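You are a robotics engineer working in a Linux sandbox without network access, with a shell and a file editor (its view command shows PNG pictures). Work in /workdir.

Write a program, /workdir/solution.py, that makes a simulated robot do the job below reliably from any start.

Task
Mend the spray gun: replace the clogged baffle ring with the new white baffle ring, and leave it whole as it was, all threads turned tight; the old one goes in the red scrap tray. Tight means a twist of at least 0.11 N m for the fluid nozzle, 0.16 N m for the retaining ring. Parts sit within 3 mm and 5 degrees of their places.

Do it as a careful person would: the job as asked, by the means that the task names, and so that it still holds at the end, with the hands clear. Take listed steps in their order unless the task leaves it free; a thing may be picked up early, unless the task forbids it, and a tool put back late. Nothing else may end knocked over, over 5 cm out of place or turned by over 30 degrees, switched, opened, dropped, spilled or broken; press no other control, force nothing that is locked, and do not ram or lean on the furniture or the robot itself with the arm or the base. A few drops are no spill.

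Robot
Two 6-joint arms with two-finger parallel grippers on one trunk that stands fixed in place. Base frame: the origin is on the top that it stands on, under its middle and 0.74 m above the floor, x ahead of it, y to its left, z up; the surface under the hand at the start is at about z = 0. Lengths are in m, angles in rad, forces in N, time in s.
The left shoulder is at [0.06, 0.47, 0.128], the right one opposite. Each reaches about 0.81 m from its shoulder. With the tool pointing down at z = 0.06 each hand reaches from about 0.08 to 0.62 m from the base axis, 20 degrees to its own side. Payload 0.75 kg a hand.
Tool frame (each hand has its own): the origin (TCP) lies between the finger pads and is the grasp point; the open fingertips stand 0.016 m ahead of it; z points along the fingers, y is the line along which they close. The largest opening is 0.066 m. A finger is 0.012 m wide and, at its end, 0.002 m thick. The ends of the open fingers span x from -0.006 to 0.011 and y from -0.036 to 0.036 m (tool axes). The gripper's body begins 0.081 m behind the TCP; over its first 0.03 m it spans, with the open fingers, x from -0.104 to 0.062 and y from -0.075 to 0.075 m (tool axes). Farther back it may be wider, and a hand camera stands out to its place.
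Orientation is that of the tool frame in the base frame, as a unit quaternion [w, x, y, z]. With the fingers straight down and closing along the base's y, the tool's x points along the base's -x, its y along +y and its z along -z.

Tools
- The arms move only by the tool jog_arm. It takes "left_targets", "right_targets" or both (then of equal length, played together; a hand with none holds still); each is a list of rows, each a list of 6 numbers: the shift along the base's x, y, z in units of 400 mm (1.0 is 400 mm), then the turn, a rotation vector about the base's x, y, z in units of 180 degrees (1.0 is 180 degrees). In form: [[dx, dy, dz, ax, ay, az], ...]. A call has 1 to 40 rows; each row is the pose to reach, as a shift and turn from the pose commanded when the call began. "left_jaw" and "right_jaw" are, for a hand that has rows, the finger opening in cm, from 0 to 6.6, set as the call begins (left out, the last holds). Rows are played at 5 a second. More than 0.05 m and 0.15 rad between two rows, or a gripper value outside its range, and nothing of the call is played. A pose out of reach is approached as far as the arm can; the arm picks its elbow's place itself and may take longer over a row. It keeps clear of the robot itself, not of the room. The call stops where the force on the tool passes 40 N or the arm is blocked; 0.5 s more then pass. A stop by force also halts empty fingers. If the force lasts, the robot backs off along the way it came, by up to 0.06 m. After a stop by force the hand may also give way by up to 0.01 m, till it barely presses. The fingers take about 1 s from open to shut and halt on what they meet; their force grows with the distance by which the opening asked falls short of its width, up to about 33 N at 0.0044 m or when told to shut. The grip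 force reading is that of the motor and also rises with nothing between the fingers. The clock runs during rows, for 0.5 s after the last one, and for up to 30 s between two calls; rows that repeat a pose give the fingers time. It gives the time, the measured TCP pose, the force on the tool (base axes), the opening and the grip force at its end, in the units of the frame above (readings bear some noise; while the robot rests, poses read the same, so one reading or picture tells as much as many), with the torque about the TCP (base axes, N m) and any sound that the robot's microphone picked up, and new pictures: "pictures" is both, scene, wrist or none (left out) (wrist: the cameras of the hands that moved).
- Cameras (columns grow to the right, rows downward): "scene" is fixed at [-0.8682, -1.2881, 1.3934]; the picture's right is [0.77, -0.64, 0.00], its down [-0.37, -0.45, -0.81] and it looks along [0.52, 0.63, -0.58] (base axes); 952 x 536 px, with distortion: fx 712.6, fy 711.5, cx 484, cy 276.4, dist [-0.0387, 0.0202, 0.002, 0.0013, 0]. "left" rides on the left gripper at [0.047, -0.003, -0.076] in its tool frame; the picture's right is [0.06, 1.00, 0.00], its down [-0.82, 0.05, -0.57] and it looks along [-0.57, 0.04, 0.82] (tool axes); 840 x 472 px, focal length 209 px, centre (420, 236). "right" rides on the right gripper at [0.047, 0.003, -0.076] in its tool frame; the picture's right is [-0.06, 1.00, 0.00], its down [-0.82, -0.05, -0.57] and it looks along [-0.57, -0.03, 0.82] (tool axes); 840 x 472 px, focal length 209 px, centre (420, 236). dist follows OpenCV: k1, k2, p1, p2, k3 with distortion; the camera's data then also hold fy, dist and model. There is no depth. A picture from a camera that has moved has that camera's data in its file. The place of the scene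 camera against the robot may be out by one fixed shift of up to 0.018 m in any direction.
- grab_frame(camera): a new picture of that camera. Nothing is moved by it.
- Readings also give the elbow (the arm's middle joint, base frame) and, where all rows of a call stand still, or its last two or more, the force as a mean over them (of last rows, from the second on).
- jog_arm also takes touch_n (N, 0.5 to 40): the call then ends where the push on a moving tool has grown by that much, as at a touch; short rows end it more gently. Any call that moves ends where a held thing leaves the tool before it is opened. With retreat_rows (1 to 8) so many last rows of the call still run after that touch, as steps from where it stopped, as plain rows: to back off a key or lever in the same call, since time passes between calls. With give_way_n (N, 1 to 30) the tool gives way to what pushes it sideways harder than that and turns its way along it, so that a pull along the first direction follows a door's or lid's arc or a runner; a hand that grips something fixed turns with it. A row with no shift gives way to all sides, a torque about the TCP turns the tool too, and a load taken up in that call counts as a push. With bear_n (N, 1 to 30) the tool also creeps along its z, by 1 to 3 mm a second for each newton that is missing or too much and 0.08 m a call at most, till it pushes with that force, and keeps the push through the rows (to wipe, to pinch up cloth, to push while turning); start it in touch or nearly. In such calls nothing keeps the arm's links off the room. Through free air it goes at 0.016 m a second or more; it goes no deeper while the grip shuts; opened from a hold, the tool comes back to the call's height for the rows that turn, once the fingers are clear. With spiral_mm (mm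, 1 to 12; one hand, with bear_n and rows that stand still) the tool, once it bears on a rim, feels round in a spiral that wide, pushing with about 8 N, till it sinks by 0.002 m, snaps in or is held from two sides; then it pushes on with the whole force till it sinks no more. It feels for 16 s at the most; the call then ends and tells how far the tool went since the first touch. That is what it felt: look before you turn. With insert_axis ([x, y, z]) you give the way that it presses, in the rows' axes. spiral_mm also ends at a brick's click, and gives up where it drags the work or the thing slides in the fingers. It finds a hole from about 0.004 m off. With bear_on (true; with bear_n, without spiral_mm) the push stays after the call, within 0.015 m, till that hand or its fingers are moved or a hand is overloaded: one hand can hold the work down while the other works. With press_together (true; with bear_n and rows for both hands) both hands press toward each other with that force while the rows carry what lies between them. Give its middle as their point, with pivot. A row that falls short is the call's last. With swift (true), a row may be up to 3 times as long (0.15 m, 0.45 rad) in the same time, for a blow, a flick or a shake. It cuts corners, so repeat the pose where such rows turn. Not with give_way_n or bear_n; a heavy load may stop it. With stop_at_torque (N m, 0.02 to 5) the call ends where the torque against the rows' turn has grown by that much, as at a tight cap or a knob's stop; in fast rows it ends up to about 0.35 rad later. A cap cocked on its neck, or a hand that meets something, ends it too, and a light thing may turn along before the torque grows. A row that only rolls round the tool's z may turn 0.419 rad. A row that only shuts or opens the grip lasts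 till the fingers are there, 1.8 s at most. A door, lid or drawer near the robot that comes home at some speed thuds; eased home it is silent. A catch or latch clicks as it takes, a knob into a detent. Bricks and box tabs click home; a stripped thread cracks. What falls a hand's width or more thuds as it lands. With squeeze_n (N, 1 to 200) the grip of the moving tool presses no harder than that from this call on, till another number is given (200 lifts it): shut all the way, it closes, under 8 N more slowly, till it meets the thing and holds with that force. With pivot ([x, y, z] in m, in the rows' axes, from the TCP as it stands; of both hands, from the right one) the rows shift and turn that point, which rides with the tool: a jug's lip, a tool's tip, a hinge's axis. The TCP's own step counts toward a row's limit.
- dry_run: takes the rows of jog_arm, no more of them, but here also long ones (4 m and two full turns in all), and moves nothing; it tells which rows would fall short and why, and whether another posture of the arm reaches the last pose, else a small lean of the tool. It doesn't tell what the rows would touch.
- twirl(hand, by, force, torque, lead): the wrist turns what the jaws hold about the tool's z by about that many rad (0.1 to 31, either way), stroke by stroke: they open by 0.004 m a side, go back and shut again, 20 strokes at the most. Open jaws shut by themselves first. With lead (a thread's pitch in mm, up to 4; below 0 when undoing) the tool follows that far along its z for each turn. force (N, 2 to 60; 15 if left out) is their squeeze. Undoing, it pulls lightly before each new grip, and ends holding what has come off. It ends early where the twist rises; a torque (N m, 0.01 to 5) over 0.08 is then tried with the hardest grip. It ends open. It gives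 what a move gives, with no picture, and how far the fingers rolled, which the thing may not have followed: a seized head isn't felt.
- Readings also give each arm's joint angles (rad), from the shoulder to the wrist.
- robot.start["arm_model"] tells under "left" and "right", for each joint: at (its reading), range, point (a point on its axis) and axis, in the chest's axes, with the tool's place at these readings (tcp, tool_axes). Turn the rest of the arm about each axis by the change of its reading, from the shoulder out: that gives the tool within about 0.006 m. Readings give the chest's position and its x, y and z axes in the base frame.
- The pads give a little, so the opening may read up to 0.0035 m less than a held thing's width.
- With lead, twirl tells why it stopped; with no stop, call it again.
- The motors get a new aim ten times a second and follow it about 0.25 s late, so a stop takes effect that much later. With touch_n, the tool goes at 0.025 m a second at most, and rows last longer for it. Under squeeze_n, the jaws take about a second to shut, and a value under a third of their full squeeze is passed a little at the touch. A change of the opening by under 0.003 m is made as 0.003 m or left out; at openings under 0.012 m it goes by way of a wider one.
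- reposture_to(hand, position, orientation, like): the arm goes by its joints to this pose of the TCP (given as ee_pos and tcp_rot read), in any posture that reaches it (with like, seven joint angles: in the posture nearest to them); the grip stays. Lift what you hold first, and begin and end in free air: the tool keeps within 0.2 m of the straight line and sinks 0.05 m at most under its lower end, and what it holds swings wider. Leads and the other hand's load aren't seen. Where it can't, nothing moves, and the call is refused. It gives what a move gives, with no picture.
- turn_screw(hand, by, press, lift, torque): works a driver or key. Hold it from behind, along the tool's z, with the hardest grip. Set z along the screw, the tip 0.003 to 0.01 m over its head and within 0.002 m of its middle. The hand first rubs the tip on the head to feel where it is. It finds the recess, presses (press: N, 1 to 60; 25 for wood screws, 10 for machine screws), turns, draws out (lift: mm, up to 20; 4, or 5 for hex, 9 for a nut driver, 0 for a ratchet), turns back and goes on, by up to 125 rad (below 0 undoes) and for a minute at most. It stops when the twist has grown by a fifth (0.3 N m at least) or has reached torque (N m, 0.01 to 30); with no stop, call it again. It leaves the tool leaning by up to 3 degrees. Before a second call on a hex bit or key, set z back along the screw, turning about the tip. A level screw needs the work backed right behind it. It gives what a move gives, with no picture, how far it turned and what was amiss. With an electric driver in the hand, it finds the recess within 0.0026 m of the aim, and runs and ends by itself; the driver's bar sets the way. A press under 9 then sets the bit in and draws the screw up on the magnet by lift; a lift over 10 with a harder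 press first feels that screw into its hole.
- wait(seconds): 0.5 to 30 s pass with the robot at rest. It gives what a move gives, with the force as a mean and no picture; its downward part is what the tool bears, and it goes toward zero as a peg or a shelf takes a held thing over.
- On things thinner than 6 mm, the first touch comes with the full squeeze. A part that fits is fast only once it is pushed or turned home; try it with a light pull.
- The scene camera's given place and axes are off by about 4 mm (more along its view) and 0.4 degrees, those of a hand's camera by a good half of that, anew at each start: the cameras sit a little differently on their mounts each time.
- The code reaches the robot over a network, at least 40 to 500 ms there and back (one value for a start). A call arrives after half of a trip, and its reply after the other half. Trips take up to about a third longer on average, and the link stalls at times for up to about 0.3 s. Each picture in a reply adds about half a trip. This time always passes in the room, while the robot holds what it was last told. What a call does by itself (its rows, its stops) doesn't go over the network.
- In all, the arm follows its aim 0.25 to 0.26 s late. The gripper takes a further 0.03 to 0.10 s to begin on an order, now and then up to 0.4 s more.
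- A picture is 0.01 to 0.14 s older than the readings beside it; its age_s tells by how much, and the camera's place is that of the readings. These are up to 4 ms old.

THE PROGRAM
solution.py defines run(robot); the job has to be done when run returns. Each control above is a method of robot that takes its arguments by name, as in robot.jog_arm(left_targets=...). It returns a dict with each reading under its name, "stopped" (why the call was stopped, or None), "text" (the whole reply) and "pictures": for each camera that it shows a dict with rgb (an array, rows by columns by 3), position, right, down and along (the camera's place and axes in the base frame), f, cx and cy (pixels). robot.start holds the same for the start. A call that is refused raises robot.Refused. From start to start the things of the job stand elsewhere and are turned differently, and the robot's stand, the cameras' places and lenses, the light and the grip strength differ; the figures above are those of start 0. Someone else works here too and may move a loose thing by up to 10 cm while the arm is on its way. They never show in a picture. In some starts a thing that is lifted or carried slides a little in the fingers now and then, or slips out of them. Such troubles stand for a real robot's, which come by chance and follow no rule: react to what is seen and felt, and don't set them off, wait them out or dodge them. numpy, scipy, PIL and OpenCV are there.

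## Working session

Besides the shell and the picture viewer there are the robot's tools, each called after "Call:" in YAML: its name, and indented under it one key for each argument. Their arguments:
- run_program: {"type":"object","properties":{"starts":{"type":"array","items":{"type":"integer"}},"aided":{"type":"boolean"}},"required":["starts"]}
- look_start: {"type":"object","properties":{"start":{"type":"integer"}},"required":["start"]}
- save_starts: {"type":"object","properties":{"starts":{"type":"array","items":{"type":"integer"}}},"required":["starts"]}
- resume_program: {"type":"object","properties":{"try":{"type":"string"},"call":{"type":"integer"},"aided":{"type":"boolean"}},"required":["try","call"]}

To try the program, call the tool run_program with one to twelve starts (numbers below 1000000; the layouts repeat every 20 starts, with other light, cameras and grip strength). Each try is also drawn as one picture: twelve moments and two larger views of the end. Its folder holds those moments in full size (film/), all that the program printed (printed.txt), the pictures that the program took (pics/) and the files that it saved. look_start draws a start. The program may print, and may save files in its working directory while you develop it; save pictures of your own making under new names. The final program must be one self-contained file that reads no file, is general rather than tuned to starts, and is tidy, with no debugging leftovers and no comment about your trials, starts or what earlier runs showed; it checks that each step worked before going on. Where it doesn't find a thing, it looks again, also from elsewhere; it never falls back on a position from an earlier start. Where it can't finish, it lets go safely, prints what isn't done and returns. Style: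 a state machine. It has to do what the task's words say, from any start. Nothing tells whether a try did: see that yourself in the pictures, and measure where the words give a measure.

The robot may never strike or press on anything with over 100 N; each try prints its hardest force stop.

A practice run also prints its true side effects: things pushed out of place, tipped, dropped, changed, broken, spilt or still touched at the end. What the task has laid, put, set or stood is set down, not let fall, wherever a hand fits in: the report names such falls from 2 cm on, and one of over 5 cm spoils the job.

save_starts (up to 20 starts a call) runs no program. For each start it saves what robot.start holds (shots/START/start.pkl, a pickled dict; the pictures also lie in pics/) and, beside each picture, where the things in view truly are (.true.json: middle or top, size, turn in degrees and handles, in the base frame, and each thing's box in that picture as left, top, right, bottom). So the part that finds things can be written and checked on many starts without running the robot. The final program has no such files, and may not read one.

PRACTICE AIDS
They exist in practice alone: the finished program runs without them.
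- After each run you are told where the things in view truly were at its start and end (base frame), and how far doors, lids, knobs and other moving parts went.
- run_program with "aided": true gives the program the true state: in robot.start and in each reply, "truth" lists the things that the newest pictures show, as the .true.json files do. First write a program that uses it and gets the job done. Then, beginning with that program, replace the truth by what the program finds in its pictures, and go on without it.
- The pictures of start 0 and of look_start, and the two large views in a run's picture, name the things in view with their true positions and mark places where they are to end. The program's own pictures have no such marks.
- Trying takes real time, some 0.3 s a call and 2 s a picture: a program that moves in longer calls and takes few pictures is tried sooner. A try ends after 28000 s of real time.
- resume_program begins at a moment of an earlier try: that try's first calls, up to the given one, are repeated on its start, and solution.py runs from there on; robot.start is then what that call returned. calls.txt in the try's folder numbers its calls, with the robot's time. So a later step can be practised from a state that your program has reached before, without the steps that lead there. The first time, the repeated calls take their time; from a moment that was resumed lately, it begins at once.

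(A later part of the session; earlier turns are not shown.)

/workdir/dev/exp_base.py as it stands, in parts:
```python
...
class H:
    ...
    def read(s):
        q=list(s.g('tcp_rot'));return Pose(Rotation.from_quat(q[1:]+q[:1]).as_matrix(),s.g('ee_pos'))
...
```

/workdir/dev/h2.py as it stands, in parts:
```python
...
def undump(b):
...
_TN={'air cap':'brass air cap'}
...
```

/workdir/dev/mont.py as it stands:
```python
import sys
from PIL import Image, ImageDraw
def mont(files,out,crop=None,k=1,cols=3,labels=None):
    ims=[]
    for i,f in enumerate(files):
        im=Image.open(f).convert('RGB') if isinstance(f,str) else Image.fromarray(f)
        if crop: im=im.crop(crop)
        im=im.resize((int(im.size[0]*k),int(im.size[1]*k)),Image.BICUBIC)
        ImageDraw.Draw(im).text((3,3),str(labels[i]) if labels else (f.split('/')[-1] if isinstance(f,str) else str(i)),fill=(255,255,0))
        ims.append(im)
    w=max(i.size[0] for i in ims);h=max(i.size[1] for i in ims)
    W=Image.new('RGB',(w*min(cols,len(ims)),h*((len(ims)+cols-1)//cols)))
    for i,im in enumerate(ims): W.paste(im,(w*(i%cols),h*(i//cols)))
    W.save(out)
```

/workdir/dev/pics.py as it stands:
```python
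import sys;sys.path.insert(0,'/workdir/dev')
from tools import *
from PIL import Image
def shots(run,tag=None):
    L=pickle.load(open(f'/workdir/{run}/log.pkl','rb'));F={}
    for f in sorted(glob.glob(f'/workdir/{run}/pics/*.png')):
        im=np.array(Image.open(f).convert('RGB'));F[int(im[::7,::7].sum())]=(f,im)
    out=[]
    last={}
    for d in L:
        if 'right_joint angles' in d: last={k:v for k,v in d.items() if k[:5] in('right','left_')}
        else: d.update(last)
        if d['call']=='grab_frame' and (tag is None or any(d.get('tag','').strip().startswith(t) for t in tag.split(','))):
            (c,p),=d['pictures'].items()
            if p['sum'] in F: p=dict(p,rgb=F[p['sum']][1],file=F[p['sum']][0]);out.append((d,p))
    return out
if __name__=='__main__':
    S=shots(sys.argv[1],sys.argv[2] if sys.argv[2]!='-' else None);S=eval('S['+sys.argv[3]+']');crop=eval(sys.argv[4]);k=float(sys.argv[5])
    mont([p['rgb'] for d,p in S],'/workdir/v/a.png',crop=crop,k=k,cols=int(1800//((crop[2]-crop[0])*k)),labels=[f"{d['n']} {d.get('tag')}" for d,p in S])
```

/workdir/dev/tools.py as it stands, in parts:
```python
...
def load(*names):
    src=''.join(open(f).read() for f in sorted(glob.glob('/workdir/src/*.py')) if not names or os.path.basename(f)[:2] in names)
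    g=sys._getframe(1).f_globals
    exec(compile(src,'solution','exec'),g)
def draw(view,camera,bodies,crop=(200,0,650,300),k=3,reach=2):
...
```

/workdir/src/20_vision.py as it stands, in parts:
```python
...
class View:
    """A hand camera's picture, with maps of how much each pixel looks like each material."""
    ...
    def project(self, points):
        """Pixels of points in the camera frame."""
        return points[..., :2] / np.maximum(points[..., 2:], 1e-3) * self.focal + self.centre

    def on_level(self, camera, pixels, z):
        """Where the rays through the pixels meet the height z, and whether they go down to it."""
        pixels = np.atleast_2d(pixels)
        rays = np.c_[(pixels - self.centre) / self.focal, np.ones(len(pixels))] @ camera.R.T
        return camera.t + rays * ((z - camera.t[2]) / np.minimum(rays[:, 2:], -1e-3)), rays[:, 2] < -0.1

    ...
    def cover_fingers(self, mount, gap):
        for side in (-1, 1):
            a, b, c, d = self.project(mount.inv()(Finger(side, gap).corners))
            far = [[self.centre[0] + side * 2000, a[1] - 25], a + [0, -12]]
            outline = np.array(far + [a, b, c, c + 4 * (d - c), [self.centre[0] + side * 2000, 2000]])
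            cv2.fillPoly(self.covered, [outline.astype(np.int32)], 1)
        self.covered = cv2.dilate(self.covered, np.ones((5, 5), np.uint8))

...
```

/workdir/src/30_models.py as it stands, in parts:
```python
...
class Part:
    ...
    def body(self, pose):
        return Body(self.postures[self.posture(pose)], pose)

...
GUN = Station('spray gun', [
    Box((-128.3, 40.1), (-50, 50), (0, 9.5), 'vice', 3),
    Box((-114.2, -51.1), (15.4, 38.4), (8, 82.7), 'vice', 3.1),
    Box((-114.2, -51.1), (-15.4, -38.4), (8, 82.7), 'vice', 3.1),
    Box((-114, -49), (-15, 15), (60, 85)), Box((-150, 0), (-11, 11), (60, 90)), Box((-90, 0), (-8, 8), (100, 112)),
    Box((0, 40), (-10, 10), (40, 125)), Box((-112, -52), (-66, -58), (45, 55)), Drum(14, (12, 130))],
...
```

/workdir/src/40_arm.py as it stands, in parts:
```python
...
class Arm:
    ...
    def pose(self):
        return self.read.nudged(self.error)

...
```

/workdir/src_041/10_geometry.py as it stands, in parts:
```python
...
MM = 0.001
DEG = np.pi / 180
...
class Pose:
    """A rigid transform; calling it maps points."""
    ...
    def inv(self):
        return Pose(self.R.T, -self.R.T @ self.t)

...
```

```bash
cd /workdir && cat dev/b.sh dev/h2.py && ls runs/044_start1021 && cat runs/044_start1021/trace.txt | head -150
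```

```text
#!/bin/bash
# b.sh [RUN CALL] [extra python]
cd /workdir; cat src/[1-6]* dev/h2.py > solution.py
if [ -n "$2" ]; then python3 -c "
import pickle,glob
m=pickle.load(open(glob.glob('runs/$1*/marks.pkl')[0],'rb'));print('STATE=',($2,m[$2]))" >> solution.py; shift; shift; fi
echo "$1" >> solution.py; python3 -m py_compile solution.py


# ---- dev harness
import pickle as _pickle, io as _io, sys as _sys, traceback as _tb, time as _time
np.set_printoptions(precision=1,suppress=True,linewidth=220)
U=np.r_[[DEG]*3,[MM]*3]
class Recorder:
    def __init__(s, robot, n0=0):
        s._r = robot; s.Refused = robot.Refused; s.start = robot.start; s.log = []; s.n = n0; s.truth={}; s.pic=None
        s._keep('start', {}, robot.start)
    def _keep(s, name, kw, rep):
        d = {k: v for k, v in rep.items() if k not in('pictures','text')}
        d['pictures'] = {c: {k: v for k, v in p.items() if k != 'rgb'} for c, p in (rep.get('pictures') or {}).items()}
        for c, p in (rep.get('pictures') or {}).items():
            d['pictures'][c]['sum'] = int(np.asarray(p['rgb'])[::7, ::7].sum()); s.pic=d
        d['call'] = name; d['args'] = kw; d['n'] = s.n
        for t in rep.get('truth') or []:
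            if 'centre' in t:
                old=s.truth.get(t['name']);t['n']=s.n
                if old and JOB and 'tilt' in t:
                    part=next((p for p in JOB.places if _TN.get(p.name,p.name)==t['name']),None);w=JOB.places.get(part);t['w']=id(w)
                    if not isinstance(w,Hand) and old.get('w',id(w))==id(w) and (np.linalg.norm(np.subtract(old['centre'],t['centre']))>.005 or abs(t['tilt']-old['tilt'])>12): note('MOVED',t['name'],np.subtract(t['centre'],old['centre'])*1000,'tilt',t['tilt'])
                    if isinstance(w,Hand) and w.held and name=='grab_frame' and np.linalg.norm((w.pose@w.held.pose)([0,0,part.height/2])-t['centre'])>.03: note('SLIPPED',t['name'],t['centre'],'tilt',t['tilt'])
                s.truth[t['name']]=t
        if rep.get('sound') and 'none' not in str(rep['sound']).lower(): note('SOUND',rep['sound'])
        s.log.append(d)
    def __getattr__(s, name):
        f = getattr(s._r, name)
        def g(**kw):
            rep = f(**kw); s.n += 1; s._keep(name, kw, rep); return rep
        return g
REC=JOB=None;TRACE=[];NOTES=[]
def trace(*a): TRACE.append(f'{REC.n if REC else 0:4d} '+' '.join(map(str,a)))
def note(*a): trace(*a);NOTES.append(TRACE[-1])
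def _consts():
    c={k:v for k,v in globals().items() if isinstance(v,(Part,Station,type)) and getattr(v,'__module__',None)==Pose.__module__}
    c.update({k+'.%d'%round(t/DEG):s for k,v in list(c.items()) if isinstance(v,Part) for t,s in v.postures.items() if t})
    c.update({k+'.s':v.solids for k,v in list(c.items()) if isinstance(v,(Part,Station))});c['REC']=REC;return c
def dump(o):
    ids={id(v):k for k,v in _consts().items()};f=_io.BytesIO();p=_pickle.Pickler(f);p.persistent_id=lambda x:ids.get(id(x));p.dump(o);return f.getvalue()
def undump(b):
    u=_pickle.Unpickler(_io.BytesIO(b));u.persistent_load=_consts().__getitem__;o=u.load()
    for h in o[0].hands:
        if not hasattr(h,'signs'):
            s=np.sign(h.axes[0,2]);h.signs=S=np.array([s,1,1,s,1,s]);h.rest=h.rest*S;h.axes=h.axes*S[:,None];h.joints=h.joints*S;h.aim=h.aim*S;h.sag=h.sag*S
            h.corrections={k:(e,g*S) for k,(e,g) in h.corrections.items()}
        h.take(REC.start) if hasattr(REC,'start') and 'right_joint angles' in REC.start else 0
        for k,v in dict(slid=False,part=None,mounts=[]).items(): h.__dict__.setdefault(k,v)
    o[0].__dict__.setdefault('leaflet',np.zeros((0,2)));o[0].__dict__.setdefault('sure',{GUN,BOARD})
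    return o
_TN={'air cap':'brass air cap'}
def _name(b): 
    return next((k for k,v in globals().items() if isinstance(v,(Part,Station)) and (v.solids is b.solids or any(s is b.solids for s in getattr(v,'postures',{}).values()))),'NECK' if b.solids in (NECK,POST) else None)
def _truth(part):
    t=REC.truth.get(_TN.get(part.name,part.name))
    return f" true {np.array(t['centre'][:2])*1000} z{t['foot_top_z'][0]*1000:.0f} y{t['yaw']:.0f} t{t['tilt']}" if t and t['n']==REC.n else ''
_fit=View.fit
def _fit2(self,tool,mount,ts,bodies,reaches,start=None):
    out=_fit(self,tool,mount,ts,bodies,reaches,start);Workshop.last=[(_name(b),b.pose.R,b.pose.t,b.support,b.edges) for b in bodies if _name(b)];return out
View.fit=_fit2
def _record(job,hand,tag,extra=''):
    held=next((p for p,w in job.places.items() if w is hand),None);st=hand.station;B=job.bodies
    d=REC.pic;W=hand.pose;M=hand.mount
    cn={id(v):k for k,v in _consts().items()}
    d.update(shape=bool(hand.held and hand.held.solids is held.shape),tag=tag,state=job.dev_state,fit=(W.R,W.t,M.R,M.t),gap=hand.gap,bodies=[(cn[id(k)],b.pose.R,b.pose.t) for k,b in B.items() if k is st or job.places.get(k) is st],held=hand.held and (cn[id(held)],hand.held.pose.R,hand.held.pose.t))
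    s=f'{hand.side[0]} {tag} {extra}'
    if st in B:
        rel=B[st].pose.inv()@W;s+=f' rel{rel.t/MM} h{W.yaw/DEG:.0f} '+' '.join(f'{n[:3]}{a:.0f}/{b:.0f}' for n,_,_,a,b in Workshop.last if b)
        if hand.held:
            p=rel@hand.held.pose;s+=f' | held{p.t/MM} tl{p.R[:2,2]/DEG} in{hand.held.pose.t/MM} {hand.held.support:.0f}/{hand.held.edges:.0f}'+(f' y{wrap(p.yaw,np.pi)/DEG:.1f}' if held is CAP else '')+_truth(held)
    trace(s)
_look=Workshop.look
def _look2(self,hand,focus=None,reaches=MEDIUM):
    ok='FAIL'
    try: ok=bool(_look(self,hand,focus,reaches));return ok
    finally:
        _record(self,hand,'look%d'%reaches[0],ok if focus or ok=='FAIL' else '')
        if focus:
            REC.pic['focus']=_name(self.bodies[focus])
            p=self.bodies[hand.station].pose.inv()@self.bodies[focus].pose;TRACE[-1]+=f' | {focus.name.split()[-1]}{p.t/MM}'+(f' y{wrap(p.yaw,focus.period)/DEG:.1f}' if focus.period else '')+_truth(focus)
Workshop.look=_look2
_sight=Workshop.sight
def _sight2(self,hand,station):
    if station is BENCH: return _sight(self,hand,station)
    ok=_sight(self,hand,station);b=self.bodies.get(station);Workshop.last=[]
    _record(self,hand,'sight',f'{station.name} {ok} {b and b.pose.t[:2]/MM} {b and round(b.pose.yaw/DEG)} err{hand.error/U}');return ok
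Workshop.sight=_sight2
_spot=Workshop.spot
def _spot2(self,hand,part,near=False):
    ok=_spot(self,hand,part,near);P=self.bodies[part].pose;_record(self,hand,'spot',f'{part.name} {ok} {self.middle(part)/MM} t{P.tilt/DEG:.0f} a{np.arctan2(P.R[1,2],P.R[0,2])/DEG:.0f}'+_truth(part));return ok
Workshop.spot=_spot2
_grip=Job.grip
def _grip2(self,hand,part,sq):
    try: _grip(self,hand,part,sq)
    finally: trace('grip',part.name,'%.1f'%(hand.gap/MM))
Job.grip=_grip2
_stir=Arm.stir
def _stir2(self,t,r): trace('stir',r/MM);_stir(self,t,r)
Arm.stir=_stir2
_eff=Arm.effort
def _eff2(self):
    e=_eff(self)
    if ' eff' not in TRACE[-1]: trace('eff')
    TRACE[-1]+=' %.0f'%(e*100);return e
Arm.effort=_eff2
DEBUG=[]
_perched=Workshop.perched
def _perched2(self,hand,part,share):
    DEBUG.clear();t0=_time.process_time();ok=_perched(self,hand,part,share);D=sorted(DEBUG,key=lambda d:share*d[1]-d[0])
    note('perched',part.name,ok,' '.join(f'{a:.0f}/{b:.0f} {P([0,0,part.height/2])/MM} t{P.tilt/DEG:.0f} a{np.arctan2(P.R[1,2],P.R[0,2])/DEG:.0f}' for a,b,P in D[:1]),_truth(part),'%.0fs'%(_time.process_time()-t0));return ok
Workshop.perched=_perched2
class Halt(BaseException): pass
def run(robot):
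    global REC,JOB,print
    st=globals().get('STATE');marks={}
    REC=Recorder(robot,st[0] if st else 0)
    if st:
        job,state=undump(st[1])
        for h in job.hands: h.bearing=h.error;h.adrift=False
    else: job,state=Job(REC),'find the things'
    JOB=job;troubles=[];t0=_time.process_time();_print=print;print=lambda *a:(trace if a[0].startswith('Setback') else note)(*a)
    def wrapped(state,step):
        def f(job,*a):
            job.dev_state=state;marks[REC.n]=dump((job,state));trace('==',state)
            if state==globals().get('STOP'): raise Halt
            try: globals().get('HOOK',lambda *a:0)(job,state);step(job,*a)
            except Exception as e:
                note('TROUBLE',state,':',str(e).replace('the right arm was stopped: stopped in','')[:75] if isinstance(e,(Trouble,robot.Refused)) else _tb.format_exc()[-500:]);troubles.append(e)
                if len(troubles)>globals().get('TROUBLES',0): raise Halt
                raise
        return f
    for k,v in STATES.items(): STATES[k]=(wrapped(k,v[0]),*v[1:])
    try: work(job,state)
    except Halt: pass
    except Exception: note(_tb.format_exc()[-900:])
    finally:
        _pickle.dump(REC.log,open('log.pkl','wb'));_pickle.dump(marks,open('marks.pkl','wb'));open('trace.txt','w').write('\n'.join(TRACE)+'\n')
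        _print('\n'.join(x[:200] if 'File' not in x else x for x in NOTES[:4]+NOTES[4:][-4:]));_print('END',job.dev_state,REC.n,'cpu %.0f'%(_time.process_time()-t0))
_follow=Arm.follow
def _follow2(self,path,learn=0.25):
    q0=self.joints.copy();s0=self.sag.copy();_follow(self,path,learn)
    REC.log[-1]['follow']=dict(q0=q0,q=self.joints.copy(),path=np.array(path),sag=s0,learn=learn,state=JOB.dev_state,station=self.station and self.station.name,side=self.side,held=bool(self.held))
Arm.follow=_follow2
calls.txt
film
film.png
log.pkl
marks.pkl
pics
printed.txt
solution.py
trace.txt
 251 == take off the nozzle
 254 r sight spray gun True [221.9  -8.4] -71 err[-0.2  0.1  0.   0.   0.  -0.5] rel[ -1.8   1.8 205.2] h15 
 255 r look16 True rel[ -1.5  -0.3 205.3] h15 GUN66/95 OLD43/51 NOZ26/60 | nozzle[  0.   -0.  155.6] true [231. -13.] z152 y12 t46
 256 r look16 True rel[ -1.4  -0.1 205. ] h15 GUN65/95 OLD43/50 NOZ24/59 | nozzle[ -0.   -0.2 162.3] true [231. -13.] z152 y12 t46
 258 r look16  rel[ -1.3   0.1 215.8] h15 GUN66/92 NEC2/16 OLD69/103
 261 r look16  rel[ 45.4  29.  214.9] h15 GUN73/92 NEC4/16 OLD62/104
 262 perched fluid nozzle False 43/80 [228.6  -8.5 168.6] t73 a-29  true [231. -13.] z152 y12 t46 5s
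 267 r spot fluid nozzle True [152.4  45.   20.8] t119 a-94 true [231. -13.] z152 y12 t46 rel[221.3  -9.8 244.3] h-0 NOZ6/7
 271 r spot fluid nozzle False [152.4  45.   20.8] t119 a-94 true [231. -13.] z152 y12 t46 rel[113.6   4.9  99.1] h45 NOZ8/34
 276 r spot fluid nozzle False [220.9  -9.  225.9] t0 a-101 true [231. -13.] z152 y12 t46 rel[121.1  -9.8  99.6] h-135 
 281 r spot fluid nozzle False [220.9  -9.  225.9] t0 a-101 true [231. -13.] z152 y12 t46 rel[ 222.6 -107.7   99. ] h45 NOZ8/21
 286 r spot fluid nozzle False [220.9  -9.  225.9] t0 a-101 true [231. -13.] z152 y12 t46 rel[ 119.9 -109.4   99.2] h0 NOZ2/2
 291 r spot fluid nozzle True [497.3 -39.6  11.3] t119 a7 true [231. -13.] z152 y12 t46 rel[ 319.9 -109.   163.3] h135 NOZ15/26
 296 r spot fluid nozzle False [220.9  -9.  225.9] t0 a-101 true [231. -13.] z152 y12 t46 rel[ 221.6 -208.7   95.4] h0 NOZ1/44
 301 r spot fluid nozzle False [220.9  -9.  225.9] t0 a-101 true [231. -13.] z152 y12 t46 rel[ 120.1 -208.7  100.6] h0 NOZ8/30
 306 r spot fluid nozzle False [220.9  -9.  225.9] t0 a-101 true [231. -13.] z152 y12 t46 rel[ 320.6 -208.8  159.5] h-45 NOZ5/27
 311 r spot fluid nozzle False [220.9  -9.  225.9] t0 a-101 true [231. -13.] z152 y12 t46 rel[ 220.8 -309.4   98.7] h0 NOZ4/20
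 316 r spot fluid nozzle False [220.9  -9.  225.9] t0 a-101 true [231. -13.] z152 y12 t46 rel[ 320.8 -307.3   99.6] h0 NOZ8/41
 321 r spot fluid nozzle False [220.9  -9.  225.9] t0 a-101 true [231. -13.] z152 y12 t46 rel[ 220.7 -409.7  100.2] h0 NOZ8/64
 326 r spot fluid nozzle False [220.9  -9.  225.9] t0 a-101 true [231. -13.] z152 y12 t46 rel[ 320.7 -408.3   99.8] h0 NOZ1/34
 331 r spot fluid nozzle False [220.9  -9.  225.9] t0 a-101 true [231. -13.] z152 y12 t46 rel[ 220.6 -509.1  100. ] h-0 NOZ14/37
 336 r spot fluid nozzle True [ 124.4 -653.5   11.3] t119 a-162 true [231. -13.] z152 y12 t46 rel[ 120.9 -507.8  160.3] h0 NOZ11/24
 341 r spot fluid nozzle True [  96.1 -669.6   11.3] t119 a4 true [231. -13.] z152 y12 t46 rel[ 124.8 -653.    99.6] h135 NOZ15/59
 346 r spot fluid nozzle True [  73.9 -658.6   11.3] t119 a0 true [231. -13.] z152 y12 t46 rel[  96.1 -669.3   99.7] h-135 NOZ19/63
 351 r spot fluid nozzle True [ 123.1 -656.2   11.3] t119 a-90 true [231. -13.] z152 y12 t46 rel[  74.1 -659.2   99. ] h-45 NOZ10/59
 356 r spot fluid nozzle False [220.9  -9.  225.9] t0 a-101 true [231. -13.] z152 y12 t46 rel[ 321.5 -510.5   98.6] h0 NOZ12/29
 361 l sight spray gun True [220.5  -7.3] -72 err[ 0.3 -0.7 -0.   0.   0.  -3.4] rel[ 11.   -3.3 210.2] h15 
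 366 l spot fluid nozzle False [220.9  -9.  225.9] t0 a-101 true [231. -13.] z152 y12 t46 rel[120.8 -10.2 100.2] h45 NOZ16/57
 371 l spot fluid nozzle False [220.9  -9.  225.9] t0 a-101 true [231. -13.] z152 y12 t46 rel[219.8  91.2 160.6] h-0 
 376 l spot fluid nozzle True [151.6 202.1  13.8] t90 a65 rel[121.9  90.5 165.1] h0 NOZ17/32
 382 l spot fluid nozzle True [144.9 193.6  15.3] t119 a57 rel[150.4 202.5 100.2] h135 NOZ14/45
 387 l spot fluid nozzle True [154.2 188.   13.8] t90 a54 rel[144.5 192.5  97.8] h-90 NOZ11/48
 392 l spot fluid nozzle True [153.  192.9  13.8] t90 a59 rel[154.6 186.8 104.8] h135 NOZ22/59
 396 l sight scrap tray True [142.6 263.8] 70 err[ 3.1 -4.8 -0.   0.   0.  -2.1] rel[-53.4 -35.9 199.1] h59 
 399 l look16 True rel[-26.1 -35.6  79.4] h60 TRA41/46 NOZ19/41 | nozzle[-56.  -33.2  13.8]
 401 l look8 True rel[-38.3 -38.7  42.8] h54 TRA38/44 NOZ14/40 | nozzle[-54.2 -34.   13.8]
 404 l look8 True rel[-37.3 -38.2  31.3] h59 TRA39/45 NOZ13/41 | nozzle[-56.3 -33.8  13.8]
 411 l look8 True rel[-39.9 -37.   21.4] h58 TRA34/38 NOZ14/40 | nozzle[-56.4 -34.3  13.8]
 414 MOVED red scrap tray [-3.  9.  0.] tilt 0
 415 grip fluid nozzle 32.0
 415 TROUBLE take off the nozzle : the fingers did not shut on the fluid nozzle
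 415 Setback: the fingers did not shut on the fluid nozzle
 420 == unscrew the nozzle
 420 == take off the nozzle
 422 l sight scrap tray True [133.2 269.7] 62 err[ 2.2 -3.2 -0.   0.   0.  -0.4] rel[-34.7 -51.9 200.3] h63 
 425 l look16 True rel[-32.9 -37.9  78.1] h55 TRA41/46 NOZ16/41 | nozzle[-55.7 -35.2  13.9]
 428 l look8 True rel[-38.9 -43.1  44. ] h35 TRA39/43 NOZ19/41 | nozzle[-57.9 -38.4  13.8]
 430 l look8 True rel[-42.2 -46.1  31. ] h37 TRA42/46 NOZ19/41 | nozzle[-59.4 -37.5  13.8]
 432 l look8 True rel[-44.  -44.8  20. ] h36 TRA41/45 NOZ19/40 | nozzle[-58.9 -38.   13.9]
 436 MOVED red scrap tray [27.  5.  0.] tilt 0
 437 grip fluid nozzle 32.0
 437 TROUBLE take off the nozzle : the fingers did not shut on the fluid nozzle
 437 Setback: the fingers did not shut on the fluid nozzle
 442 == unscrew the nozzle
 442 == take off the nozzle
 444 l sight scrap tray True [159.7 277.7] 36 err[ 2.5 -3.1 -0.   0.   0.  -1.4] rel[-44.9 -49.9 199.4] h38 
 447 l look16 False rel[-34.3 -41.   77.6] h12 TRA38/44 NOZ12/40 | nozzle[-58.9 -38.   13.9]
 448 l look16 True rel[-32.8 -40.2  78.5] h12 TRA38/44 NOZ16/41 | nozzle[-55.2 -35.7  13.8]
 450 l look8 True rel[-41.  -48.1  42.6] h-1 TRA35/39 NOZ17/41 | nozzle[-57.  -35.3  13.8]
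 453 l look8 True rel[-43. -44.  31.] h4 TRA37/41 NOZ20/41 | nozzle[-59.7 -37.1  13.9]
 460 l look8 True rel[-44.2 -44.8  22.3] h10 TRA37/42 NOZ16/41 | nozzle[-59.2 -37.   13.8]
 463 MOVED red scrap tray [ 33. -14.   0.] tilt 0
 464 grip fluid nozzle 32.0
 464 TROUBLE take off the nozzle : the fingers did not shut on the fluid nozzle
 464 Setback: the fingers did not shut on the fluid nozzle
 469 == unscrew the nozzle
 469 == take off the nozzle
 471 l sight scrap tray True [189.1 258.9] 3 err[ 0.9 -1.6 -0.   0.   0.   2. ] rel[-39.9 -43.8 203.3] h4 
 474 l look16 True rel[-41.  -41.8  78.9] h-30 TRA41/43 NOZ18/41 | nozzle[-61.8 -32.4  13.8]
 476 l look8 True rel[-46.8 -41.6  40.7] h-30 TRA36/40 NOZ18/41 | nozzle[-62.6 -33.4  13.8]
 478 l look8 True rel[-47.3 -41.4  29.9] h-23 TRA37/42 NOZ21/40 | nozzle[-63.6 -37.8  13.8]
 481 l look8 True rel[-47.3 -44.1  22. ] h-18 TRA38/42 NOZ23/40 | nozzle[-59.1 -37.1  13.8]
 484 MOVED red scrap tray [ 16. -17.   0.] tilt 0
 485 grip fluid nozzle 32.0
 485 TROUBLE take off the nozzle : the fingers did not shut on the fluid nozzle
```

```bash
cd /workdir && ls runs/044_start1021/pics | head -20; cat dev/ov2.py; cat dev/slips.py; python3 dev/slips.py $(ls runs | grep -E '^0(3[0-9]|4[0-3])' | sed 's/^/runs\//') 2>&1 | tail -40
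```

```text
298_right.json
298_right.png
299_right.json
299_right.png
300_right.json
300_right.png
302_right.json
302_right.png
303_right.json
303_right.png
305_right.json
305_right.png
306_right.json
306_right.png
311_right.json
311_right.png
312_right.json
312_right.png
315_right.json
315_right.png
import sys;sys.path.insert(0,'/workdir/dev')
from pics import *
load('10','20','30')
# ov2.py RUN n0 n1 [crop] [k]
run=glob.glob(f'/workdir/runs/{sys.argv[1]}*')[0][9:];ns=eval(sys.argv[2])
crop=eval(sys.argv[3]) if len(sys.argv)>3 else (200,0,640,280);k=int(sys.argv[4]) if len(sys.argv)>4 else 2
ims=[];lab=[]
for d,p in shots(run):
    if d['n'] not in ns: continue
    v=View(p)
    if 'fit' in d and len(sys.argv)<6:
        W=Pose(*d['fit'][:2]);M=Pose(*d['fit'][2:]);v.cover_fingers(M,d['gap'])
        B=[eval(n).body(Pose(R,t)) if isinstance(eval(n),Part) else Body(eval(n).solids,Pose(R,t)) for n,R,t in d['bodies']]
        B+=[Body(NECK if len(d['bodies'])==1 else POST,Pose(R,t)) for n,R,t in d['bodies'] if n=='GUN']
        if d['held']: B.append(Body(eval(d["held"][0]).shape if d.get('shape') else eval(d['held'][0]).solids,W@Pose(*d['held'][1:])))
        ims.append(draw(v,W@M,B,crop=crop,k=k))
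    else: ims.append(draw(v,Pose(),[],crop=crop,k=k))
    lab.append(f"{d['n']} {d.get('tag')}")
mont(ims,'/workdir/v/a.png',cols=max(1,1800//((crop[2]-crop[0])*k)),labels=lab)
import pickle,numpy as np,glob,sys
np.set_printoptions(precision=0,suppress=True,linewidth=220)
for r in sorted(sum([glob.glob(f'/workdir/runs/{p}*/log.pkl') for p in sys.argv[1:]],[])):
    L=pickle.load(open(r,'rb'));T={};pend=None
    for i,d in enumerate(L):
        for t in d.get('truth') or []:
            if 'centre' in t:
                if pend and t['name']==pend[0] and d['n']>pend[1]: print('   ->',t['name'],np.array(t['centre'])*1000,'tilt',t.get('tilt'));pend=None
                T[t['name']]=t
        if d.get('stopped') and 'left the tool' in d['stopped'] or d.get('dropped'):
            s='left' if 'left_targets' in d['args'] else 'right'
            g=next(x for x in L[i::-1] if x.get('args',{}).get('squeeze_n'));P=np.array(g[s+'_ee_pos']);w=g[s+'_finger_gap']*1000
            name={45:'retaining ring',27:'brass air cap',19:'fluid nozzle',32:'white baffle ring' if s=='right' else 'clogged baffle ring'}[min((45,27,19,32),key=lambda k:abs(k-w))]
            if pend: print()
            print(r.split('/')[-2],d['n'],name[:12],'grip',P*1000,'slip',np.array(d[s+'_ee_pos'])*1000,'dt %.0f'%(d['time']-g['time']),end='');pend=(name,d['n'])
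    if pend: print()
```

```bash
cd /workdir && python3 dev/slips.py 0 2>&1 | tail -50; ls runs | wc -l; python3 dev/ov2.py 044_start1021 '[255,258,259,261,262]' '(270,60,570,280)' 3 raw
```

```text
020_start9 99 fluid nozzle grip [216. -20. 180.] slip [204. -16. 180.] dt 14
030_start0 149 brass air ca grip [257. -70. 184.] slip [ 256. -196.  217.] dt 16   -> brass air cap [ 392. -146.   15.] tilt 95
030_start15 30 retaining ri grip [220.  55. 162.] slip [197.  50. 169.] dt 4   -> retaining ring [234.  46. 154.] tilt 7
030_start15 51 retaining ri grip [217.  58. 163.] slip [211.  59. 171.] dt 4   -> retaining ring [237.  41. 155.] tilt 9
030_start15 83 retaining ri grip [217.  57. 162.] slip [196.  52. 169.] dt 3   -> retaining ring [231.  47. 154.] tilt 6
030_start15 102 retaining ri grip [215.  59. 165.] slip [188.  51. 168.] dt 3
030_start6 39 retaining ri grip [267.  28. 149.] slip [286.  31. 152.] dt 4   -> retaining ring [248.  20. 153.] tilt 6
030_start6 67 retaining ri grip [266.  29. 149.] slip [290.  36. 152.] dt 3   -> retaining ring [253.  18. 151.] tilt 3
030_start6 101 retaining ri grip [263.  29. 148.] slip [272.  29. 151.] dt 4   -> retaining ring [231.  18. 150.] tilt 1
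030_start6 122 retaining ri grip [236.  30. 149.] slip [261.  37. 151.] dt 4
031_start6 262 fluid nozzle grip [252.  26. 170.] slip [250.  27. 161.] dt 70
035_start5 322 brass air ca grip [ 345. -104.   23.] slip [ 343. -103.  130.] dt 7   -> brass air cap [261. -90.  15.] tilt 97
036_start5 289 retaining ri grip [ 313. -334.   26.] slip [ 313. -334.  139.] dt 6   -> retaining ring [ 310. -327.   20.] tilt 0
036_start5 386 white baffle grip [ 129. -234.   25.] slip [ 270. -243.  217.] dt 67
039_start13 378 fluid nozzle grip [ 301. -264.   28.] slip [ 300. -264.  155.] dt 6   -> fluid nozzle [ 278. -269.   16.] tilt 119
039_start13 783 retaining ri grip [ 298. -365.   30.] slip [ 297. -365.  152.] dt 6   -> retaining ring [ 300. -377.   20.] tilt 0
040_start24 349 white baffle grip [ 268. -159.   35.] slip [203. -45. 183.] dt 28   -> white baffle ring [201. -49. 150.] tilt 0
043_start1004 608 brass air ca grip [ 277. -268.   37.] slip [ 279. -268.  149.] dt 6   -> brass air cap [ 280. -273.   27.] tilt 0
043_start1013 142 brass air ca grip [192. -70. 182.] slip [192. -70. 211.] dt 10   -> brass air cap [201. -80. 173.] tilt 0
043_start1015 201 brass air ca grip [229.  50. 176.] slip [256. -61. 234.] dt 17   -> brass air cap [345.   1.  15.] tilt 97
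043_start1021 246 fluid nozzle grip [226.  -7. 179.] slip [225.  -6. 240.] dt 8   -> fluid nozzle [231. -13. 171.] tilt 46
100
```

View /workdir/v/a.png

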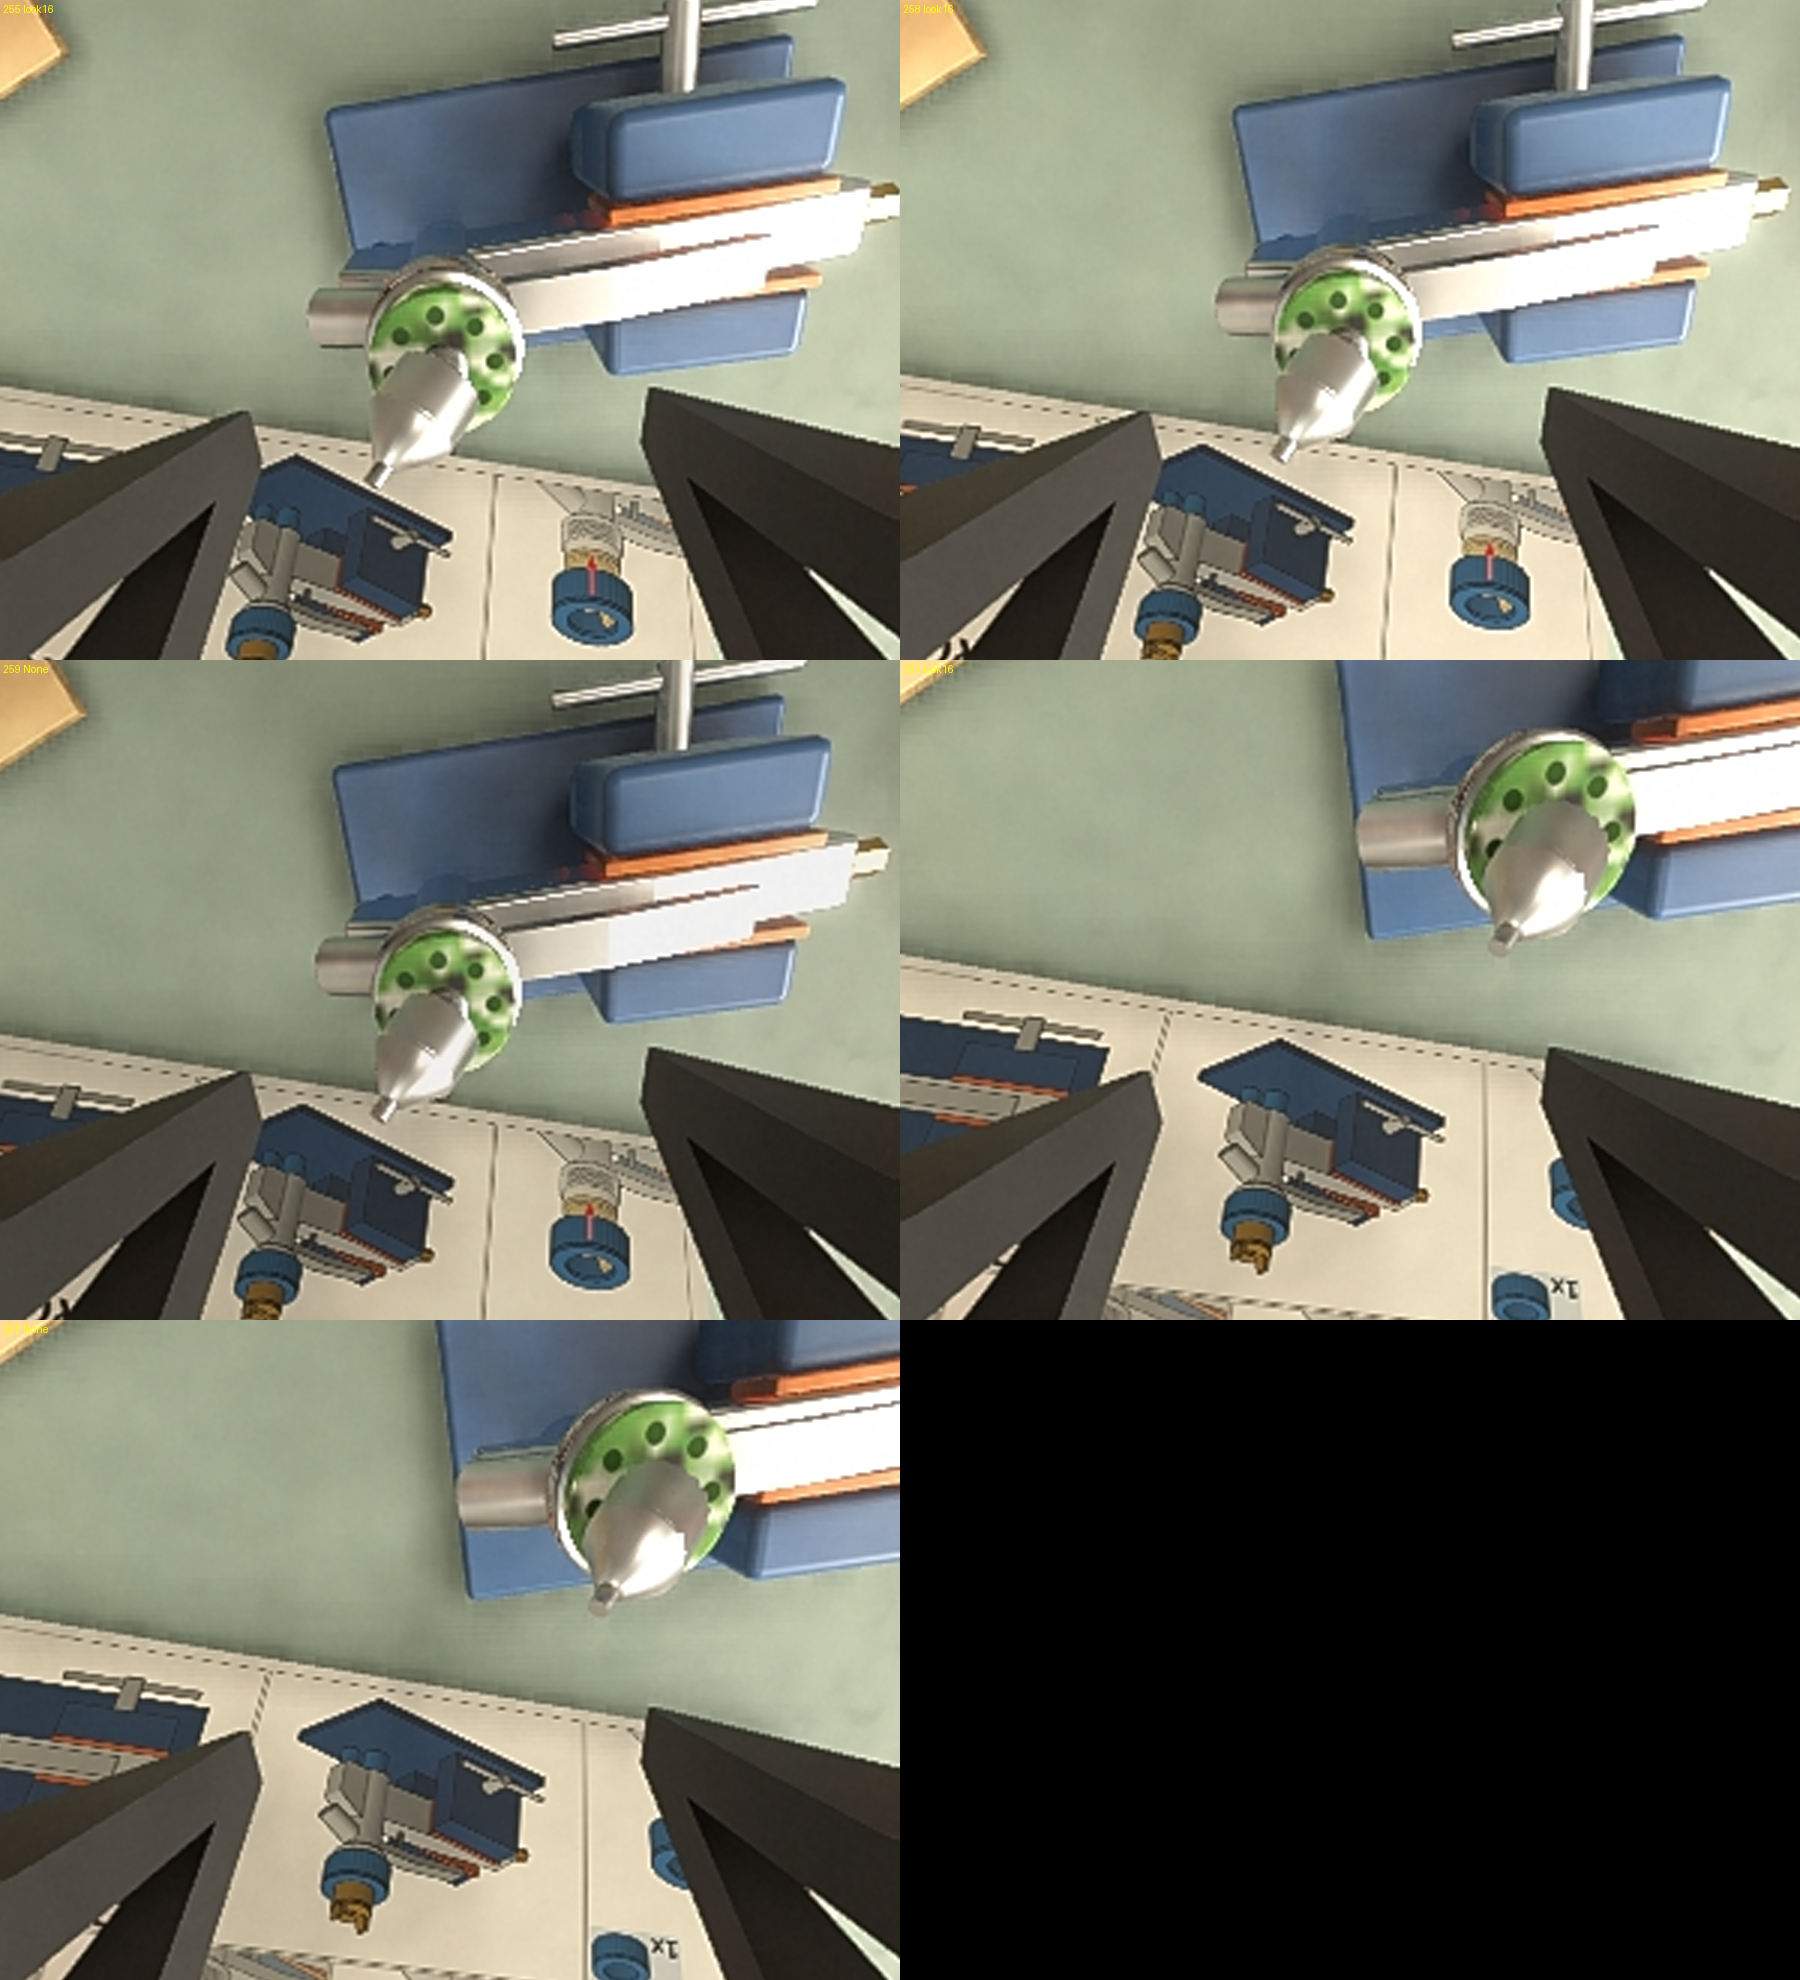

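```bash
cd /workdir && cat dev/pics.py; cat dev/t9.py; cat dev/sub.py
```

```text
import sys;sys.path.insert(0,'/workdir/dev')
from tools import *
from PIL import Image
def shots(run,tag=None):
    L=pickle.load(open(f'/workdir/{run}/log.pkl','rb'));F={}
    for f in sorted(glob.glob(f'/workdir/{run}/pics/*.png')):
        im=np.array(Image.open(f).convert('RGB'));F[int(im[::7,::7].sum())]=(f,im)
    out=[]
    last={}
    for d in L:
        if 'right_joint angles' in d: last={k:v for k,v in d.items() if k[:5] in('right','left_')}
        else: d.update(last)
        if d['call']=='grab_frame' and (tag is None or any(d.get('tag','').strip().startswith(t) for t in tag.split(','))):
            (c,p),=d['pictures'].items()
            if p['sum'] in F: p=dict(p,rgb=F[p['sum']][1],file=F[p['sum']][0]);out.append((d,p))
    return out
if __name__=='__main__':
    S=shots(sys.argv[1],sys.argv[2] if sys.argv[2]!='-' else None);S=eval('S['+sys.argv[3]+']');crop=eval(sys.argv[4]);k=float(sys.argv[5])
    mont([p['rgb'] for d,p in S],'/workdir/v/a.png',crop=crop,k=k,cols=int(1800//((crop[2]-crop[0])*k)),labels=[f"{d['n']} {d.get('tag')}" for d,p in S])
# t9.py RUN mark 'PART,PART' n... : offline spot test
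import sys;sys.path.insert(0,'/workdir/dev')
from pics import *
import time
G=globals()
for f in sorted(glob.glob('/workdir/src/[1-6]*'))+['/workdir/dev/h2.py']: exec(open(f).read(),G)
run_=glob.glob(f'/workdir/runs/{sys.argv[1]}*')[0][9:]
S=[(d,p) for d,p in shots(run_) if 'fit' in d]
class Fake:
    n=0;truth={};pic={}
    def grab_frame(s,camera): return {'pictures':{camera:s.p}}
REC=Fake()
marks=pickle.load(open(f'/workdir/{run_}/marks.pkl','rb'))
job,_=undump(marks[max(k for k in marks if k<=int(sys.argv[2]))])
job.bodies[BENCH]=Body([],Pose())
def restore(d):
    side=list(d['pictures'])[0];h=getattr(job,side);h.robot=REC;h.take(d)
    h.error=h.bearing=Pose(*d['fit'][:2]).twist_from(h.read);h.mount=Pose(*d['fit'][2:]);h.held=None;h.station=BENCH
    if 0: pass
    return h
_f=View.fit;FITS=[]
def f2(self,*x,**k):
    r=_f(self,*x,**k);b=x[3][0];FITS.append(b);return r
View.fit=f2
ims=[];lab=[];T={}
for d,p in S:
    T.update({t['name']:dict(t,n=d['n']) for t in d.get('truth') or [] if 'centre' in t})
    if d['n'] in map(int,sys.argv[4:]):
        REC.n=d['n'];REC.p=p;REC.pic={};REC.truth=T
        h=restore(d);e=h.error.copy();job.sight(h,BENCH)
        for name in sys.argv[3].split(','):
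            part=eval(name)
            for q in (CAP,NOZZLE,NEW_BAFFLE,RING):
                t=T.get(_TN.get(q.name,q.name));c=np.array(t['centre']);job.note(q,BENCH if q is not part else None,q.resting(rot(UP*(t['yaw']+90)*DEG)@rot([0,t['tilt']*DEG,0]),np.r_[c[:2],job.support(c)[1]]))
            FITS.clear();t0=time.process_time();ok=job.spot(h,part);t=T[_TN.get(part.name,part.name)];c=np.array(t['centre'])
            def show(b): return f'{np.linalg.norm((b.pose(part.middle)-c)[:2])/MM:.0f}mm t{b.pose.tilt/DEG:.0f} {b.support:.0f}/{b.edges:.0f}'
            F=sorted(FITS,key=lambda b:0.4*b.edges-b.support);near=[b for b in F if np.linalg.norm((b.pose(part.middle)-c)[:2])<.015];far=[b for b in F if b not in near]
            off=np.linalg.norm((c-(h.camera.t+h.pose.t)/2)[:2])
            P=job.bodies[part].pose
            print(d['n'],f'z{h.pose.t[2]/MM:.0f} off{off/MM:.0f}',name,ok,f'{np.linalg.norm((job.middle(part)-c)[:2])/MM:.0f} a{np.arctan2(P.R[1,2],P.R[0,2])/DEG:.0f}' if ok else '','| near',[show(b) for b in near[:2]],'far',[show(b) for b in far[:1]],'%.0fs'%(time.process_time()-t0))
            if ok:
                v=h.view();u=v.project(h.camera.inv()(job.middle(part))).astype(int);u=np.clip(u,50,[790,422]);ims.append(draw(v,h.camera,[job.bodies[part]],crop=(u[0]-50,u[1]-50,u[0]+50,u[1]+50),k=3));lab.append(f"{d['n']} {name}")
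if ims: mont(ims,'/workdir/v/a.png',cols=6,labels=lab)
def sub(p,*pairs):
    p='/workdir/'+p;s=open(p).read()
    for a,b in pairs:
        if isinstance(a,tuple):
            i=s.index(a[0]);j=s.index(a[1],i) if a[1] else len(s);s=s[:i]+b+s[j:]
        else:
            assert a in s,a
            s=s.replace(a,b)
    open(p,'w').write(s)
```

```bash
cd /workdir && cat dev/tools.py; cat > dev/t10.py <<'E'
# t10.py RUN PART n_look... : offline perched test (uses the pictures of the looks)
import sys;sys.path.insert(0,'/workdir/dev')
from pics import *
import time
G=globals()
for f in sorted(glob.glob('/workdir/src/[1-6]*'))+['/workdir/dev/h2.py']: exec(open(f).read(),G)
run_=glob.glob(f'/workdir/runs/{sys.argv[1]}*')[0][9:]
S=[(d,p) for d,p in shots(run_) if 'fit' in d and d['n'] in map(int,sys.argv[3:])]
class Fake:
    n=0;truth={};pic={}
REC=Fake()
marks=pickle.load(open(f'/workdir/{run_}/marks.pkl','rb'))
job,_=undump(marks[max(k for k in marks if k<=S[0][0]['n'])])
part=eval(sys.argv[2]);sh=[]
for d,p in S:
    v=View(p);M=Pose(*d['fit'][2:]);v.cover_fingers(M,d['gap']);sh.append((v,Pose(*d['fit'][:2])@M))
    for n,R,t in d['bodies']:
        k=eval(n)
        if k is not part: job.bodies[k].pose=Pose(R,t)
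job.places[part]=None
t0=time.process_time();m,body=job.hanging(sh,part);P=body.pose
t=[t for t in S[-1][0]['truth'] if t['name']==_TN.get(part.name,part.name)]
print(m,(P([0,0,part.height/2])-job.bodies[GUN].pose.t)/MM,P.tilt/DEG,np.arctan2(P.R[1,2],P.R[0,2])/DEG,time.process_time()-t0,t)
ims=[]
for v,c in sh:
    u=v.project(c.inv()(P(part.middle))).astype(int);ims.append(draw(v,c,[body],crop=(u[0]-70,u[1]-70,u[0]+70,u[1]+70),k=4))
mont(ims,'/workdir/v/a.png',cols=3)
E
python3 - <<'E'
import pickle
L=pickle.load(open('/workdir/runs/044_start1021/log.pkl','rb'))
for t in L[4]['truth'] or []: print(t)
E
```

```text
import sys,pickle,json,glob,os
sys.path.insert(0,'/workdir/dev')
from mont import mont
import numpy as np
np.set_printoptions(precision=1,suppress=True,linewidth=200)
def load(*names):
    src=''.join(open(f).read() for f in sorted(glob.glob('/workdir/src/*.py')) if not names or os.path.basename(f)[:2] in names)
    g=sys._getframe(1).f_globals
    exec(compile(src,'solution','exec'),g)
def draw(view,camera,bodies,crop=(200,0,650,300),k=3,reach=2):
    import cv2
    im=cv2.resize(view.rgb,None,fx=k,fy=k,interpolation=cv2.INTER_CUBIC)
    for body,colour,points,uv,n in view.outlines(camera,bodies):
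        off,w=view.find_edges(uv,n,colour,reach)
        for i in range(len(uv)):
            a=(uv[i]+.5)*k-.5;t=np.array([-n[i,1],n[i,0]])*3
            cv2.line(im,tuple(((a-t)*16).astype(int)),tuple(((a+t)*16).astype(int)),(255,0,255) if w[i]>.2 else (255,255,0),1,cv2.LINE_AA,4)
            if w[i]>.2: cv2.circle(im,tuple(((a+off[i]*n[i]*k)*16).astype(int)),18,(0,255,0),-1,cv2.LINE_AA,4)
    return im[crop[1]*k:crop[3]*k,crop[0]*k:crop[2]*k]
def truth(s):
    things={}
    for c in ['scene','left','right']:
        for x in json.load(open(f'/workdir/shots/{s}/pics/000_{c}.true.json'))['things']:
            if 'size' in x: things[x['name']]=x
    return things
{'name': 'spray gun vice', 'centre': [0.2, 0.043, 0.083], 'size': [0.19, 0.114, 0.165], 'yaw': -74.0, 'tilt': 0, 'foot_top_z': [0.0, 0.165], 'n': 255, 'w': 139961730715952}
{'name': 'white baffle ring', 'centre': [0.169, -0.203, 0.019], 'size': [0.033, 0.033, 0.009], 'yaw': -58.0, 'tilt': 0, 'foot_top_z': [0.014, 0.023], 'n': 255, 'w': 139961376016976}
{'name': 'brass air cap', 'centre': [0.211, -0.304, 0.027], 'size': [0.033, 0.033, 0.037], 'yaw': 18.0, 'tilt': 0, 'foot_top_z': [0.008, 0.045], 'n': 255, 'w': 139961376016976}
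{'name': 'fluid nozzle', 'centre': [0.231, -0.013, 0.171], 'size': [0.02, 0.02, 0.027], 'yaw': 12.0, 'tilt': 46, 'foot_top_z': [0.152, 0.19], 'n': 255, 'w': 139961375088256}
{'name': 'retaining ring', 'centre': [0.241, -0.347, 0.02], 'size': [0.047, 0.047, 0.024], 'yaw': 176.0, 'tilt': 0, 'foot_top_z': [0.008, 0.032], 'n': 255, 'w': 139961376016976}
{'name': 'clogged baffle ring', 'centre': [0.223, -0.007, 0.15], 'size': [0.033, 0.033, 0.009], 'yaw': -74.0, 'tilt': 0, 'foot_top_z': [0.145, 0.154], 'n': 255, 'w': 139961375088256}
{'name': 'red scrap tray inside', 'top': [0.134, 0.256, 0.004], 'size': [0.124, 0.094], 'yaw': -113.0}
{'name': 'spray gun leaflet', 'centre': [0.419, -0.069, 0.133], 'size': [0.42, 0.193, 0.265], 'yaw': -91.0, 'tilt': 0, 'foot_top_z': [0.0, 0.265], 'n': 255, 'w': 139961730715952}
{'name': 'gun parts board', 'centre': [0.192, -0.277, 0.011], 'size': [0.22, 0.12, 0.021], 'yaw': -58.0, 'tilt': 0, 'foot_top_z': [0.0, 0.021], 'n': 255, 'w': 139961730715952}
{'name': 'red scrap tray', 'centre': [0.134, 0.256, 0.014], 'size': [0.13, 0.1, 0.028], 'yaw': -113.0, 'tilt': 0, 'foot_top_z': [0.0, 0.028], 'n': 255, 'w': 139961730715952}
```

```bash
cd /workdir && python3 dev/ov2.py 044_start1021 '[267,291,331,336]' '(0,0,840,472)' 1 raw; python3 - <<'E'
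import sys;sys.path.insert(0,'/workdir/dev')
from pics import *
load('10','20','30')
for d,p in shots('runs/044_start1021'):
    if d['n'] in (331,336):
        v=View(p);c=Pose(*d['fit'][:2])@Pose(*d['fit'][2:])
        m=(abs(v.red+.05)<.06)&(abs(v.blue+.12)<.07)&(v.image[...,1]>70)
        m=cv2.morphologyEx(m.astype(np.uint8),cv2.MORPH_OPEN,np.ones((7,7)))
        P,b=v.on_level(c,np.argwhere(m)[:,::-1],0);P=P[b]
        print(np.percentile(P[:,:2],[0.1,1,99,99.9],axis=0).T*1000)
E
```

```text
[[ 119.6  123.5  542.2  562.5]
 [-650.6 -646.5 -132.8 -100.6]]
[[   8.2   12.7  799.5  912. ]
 [-651.1 -647.    31.7   83.9]]
```

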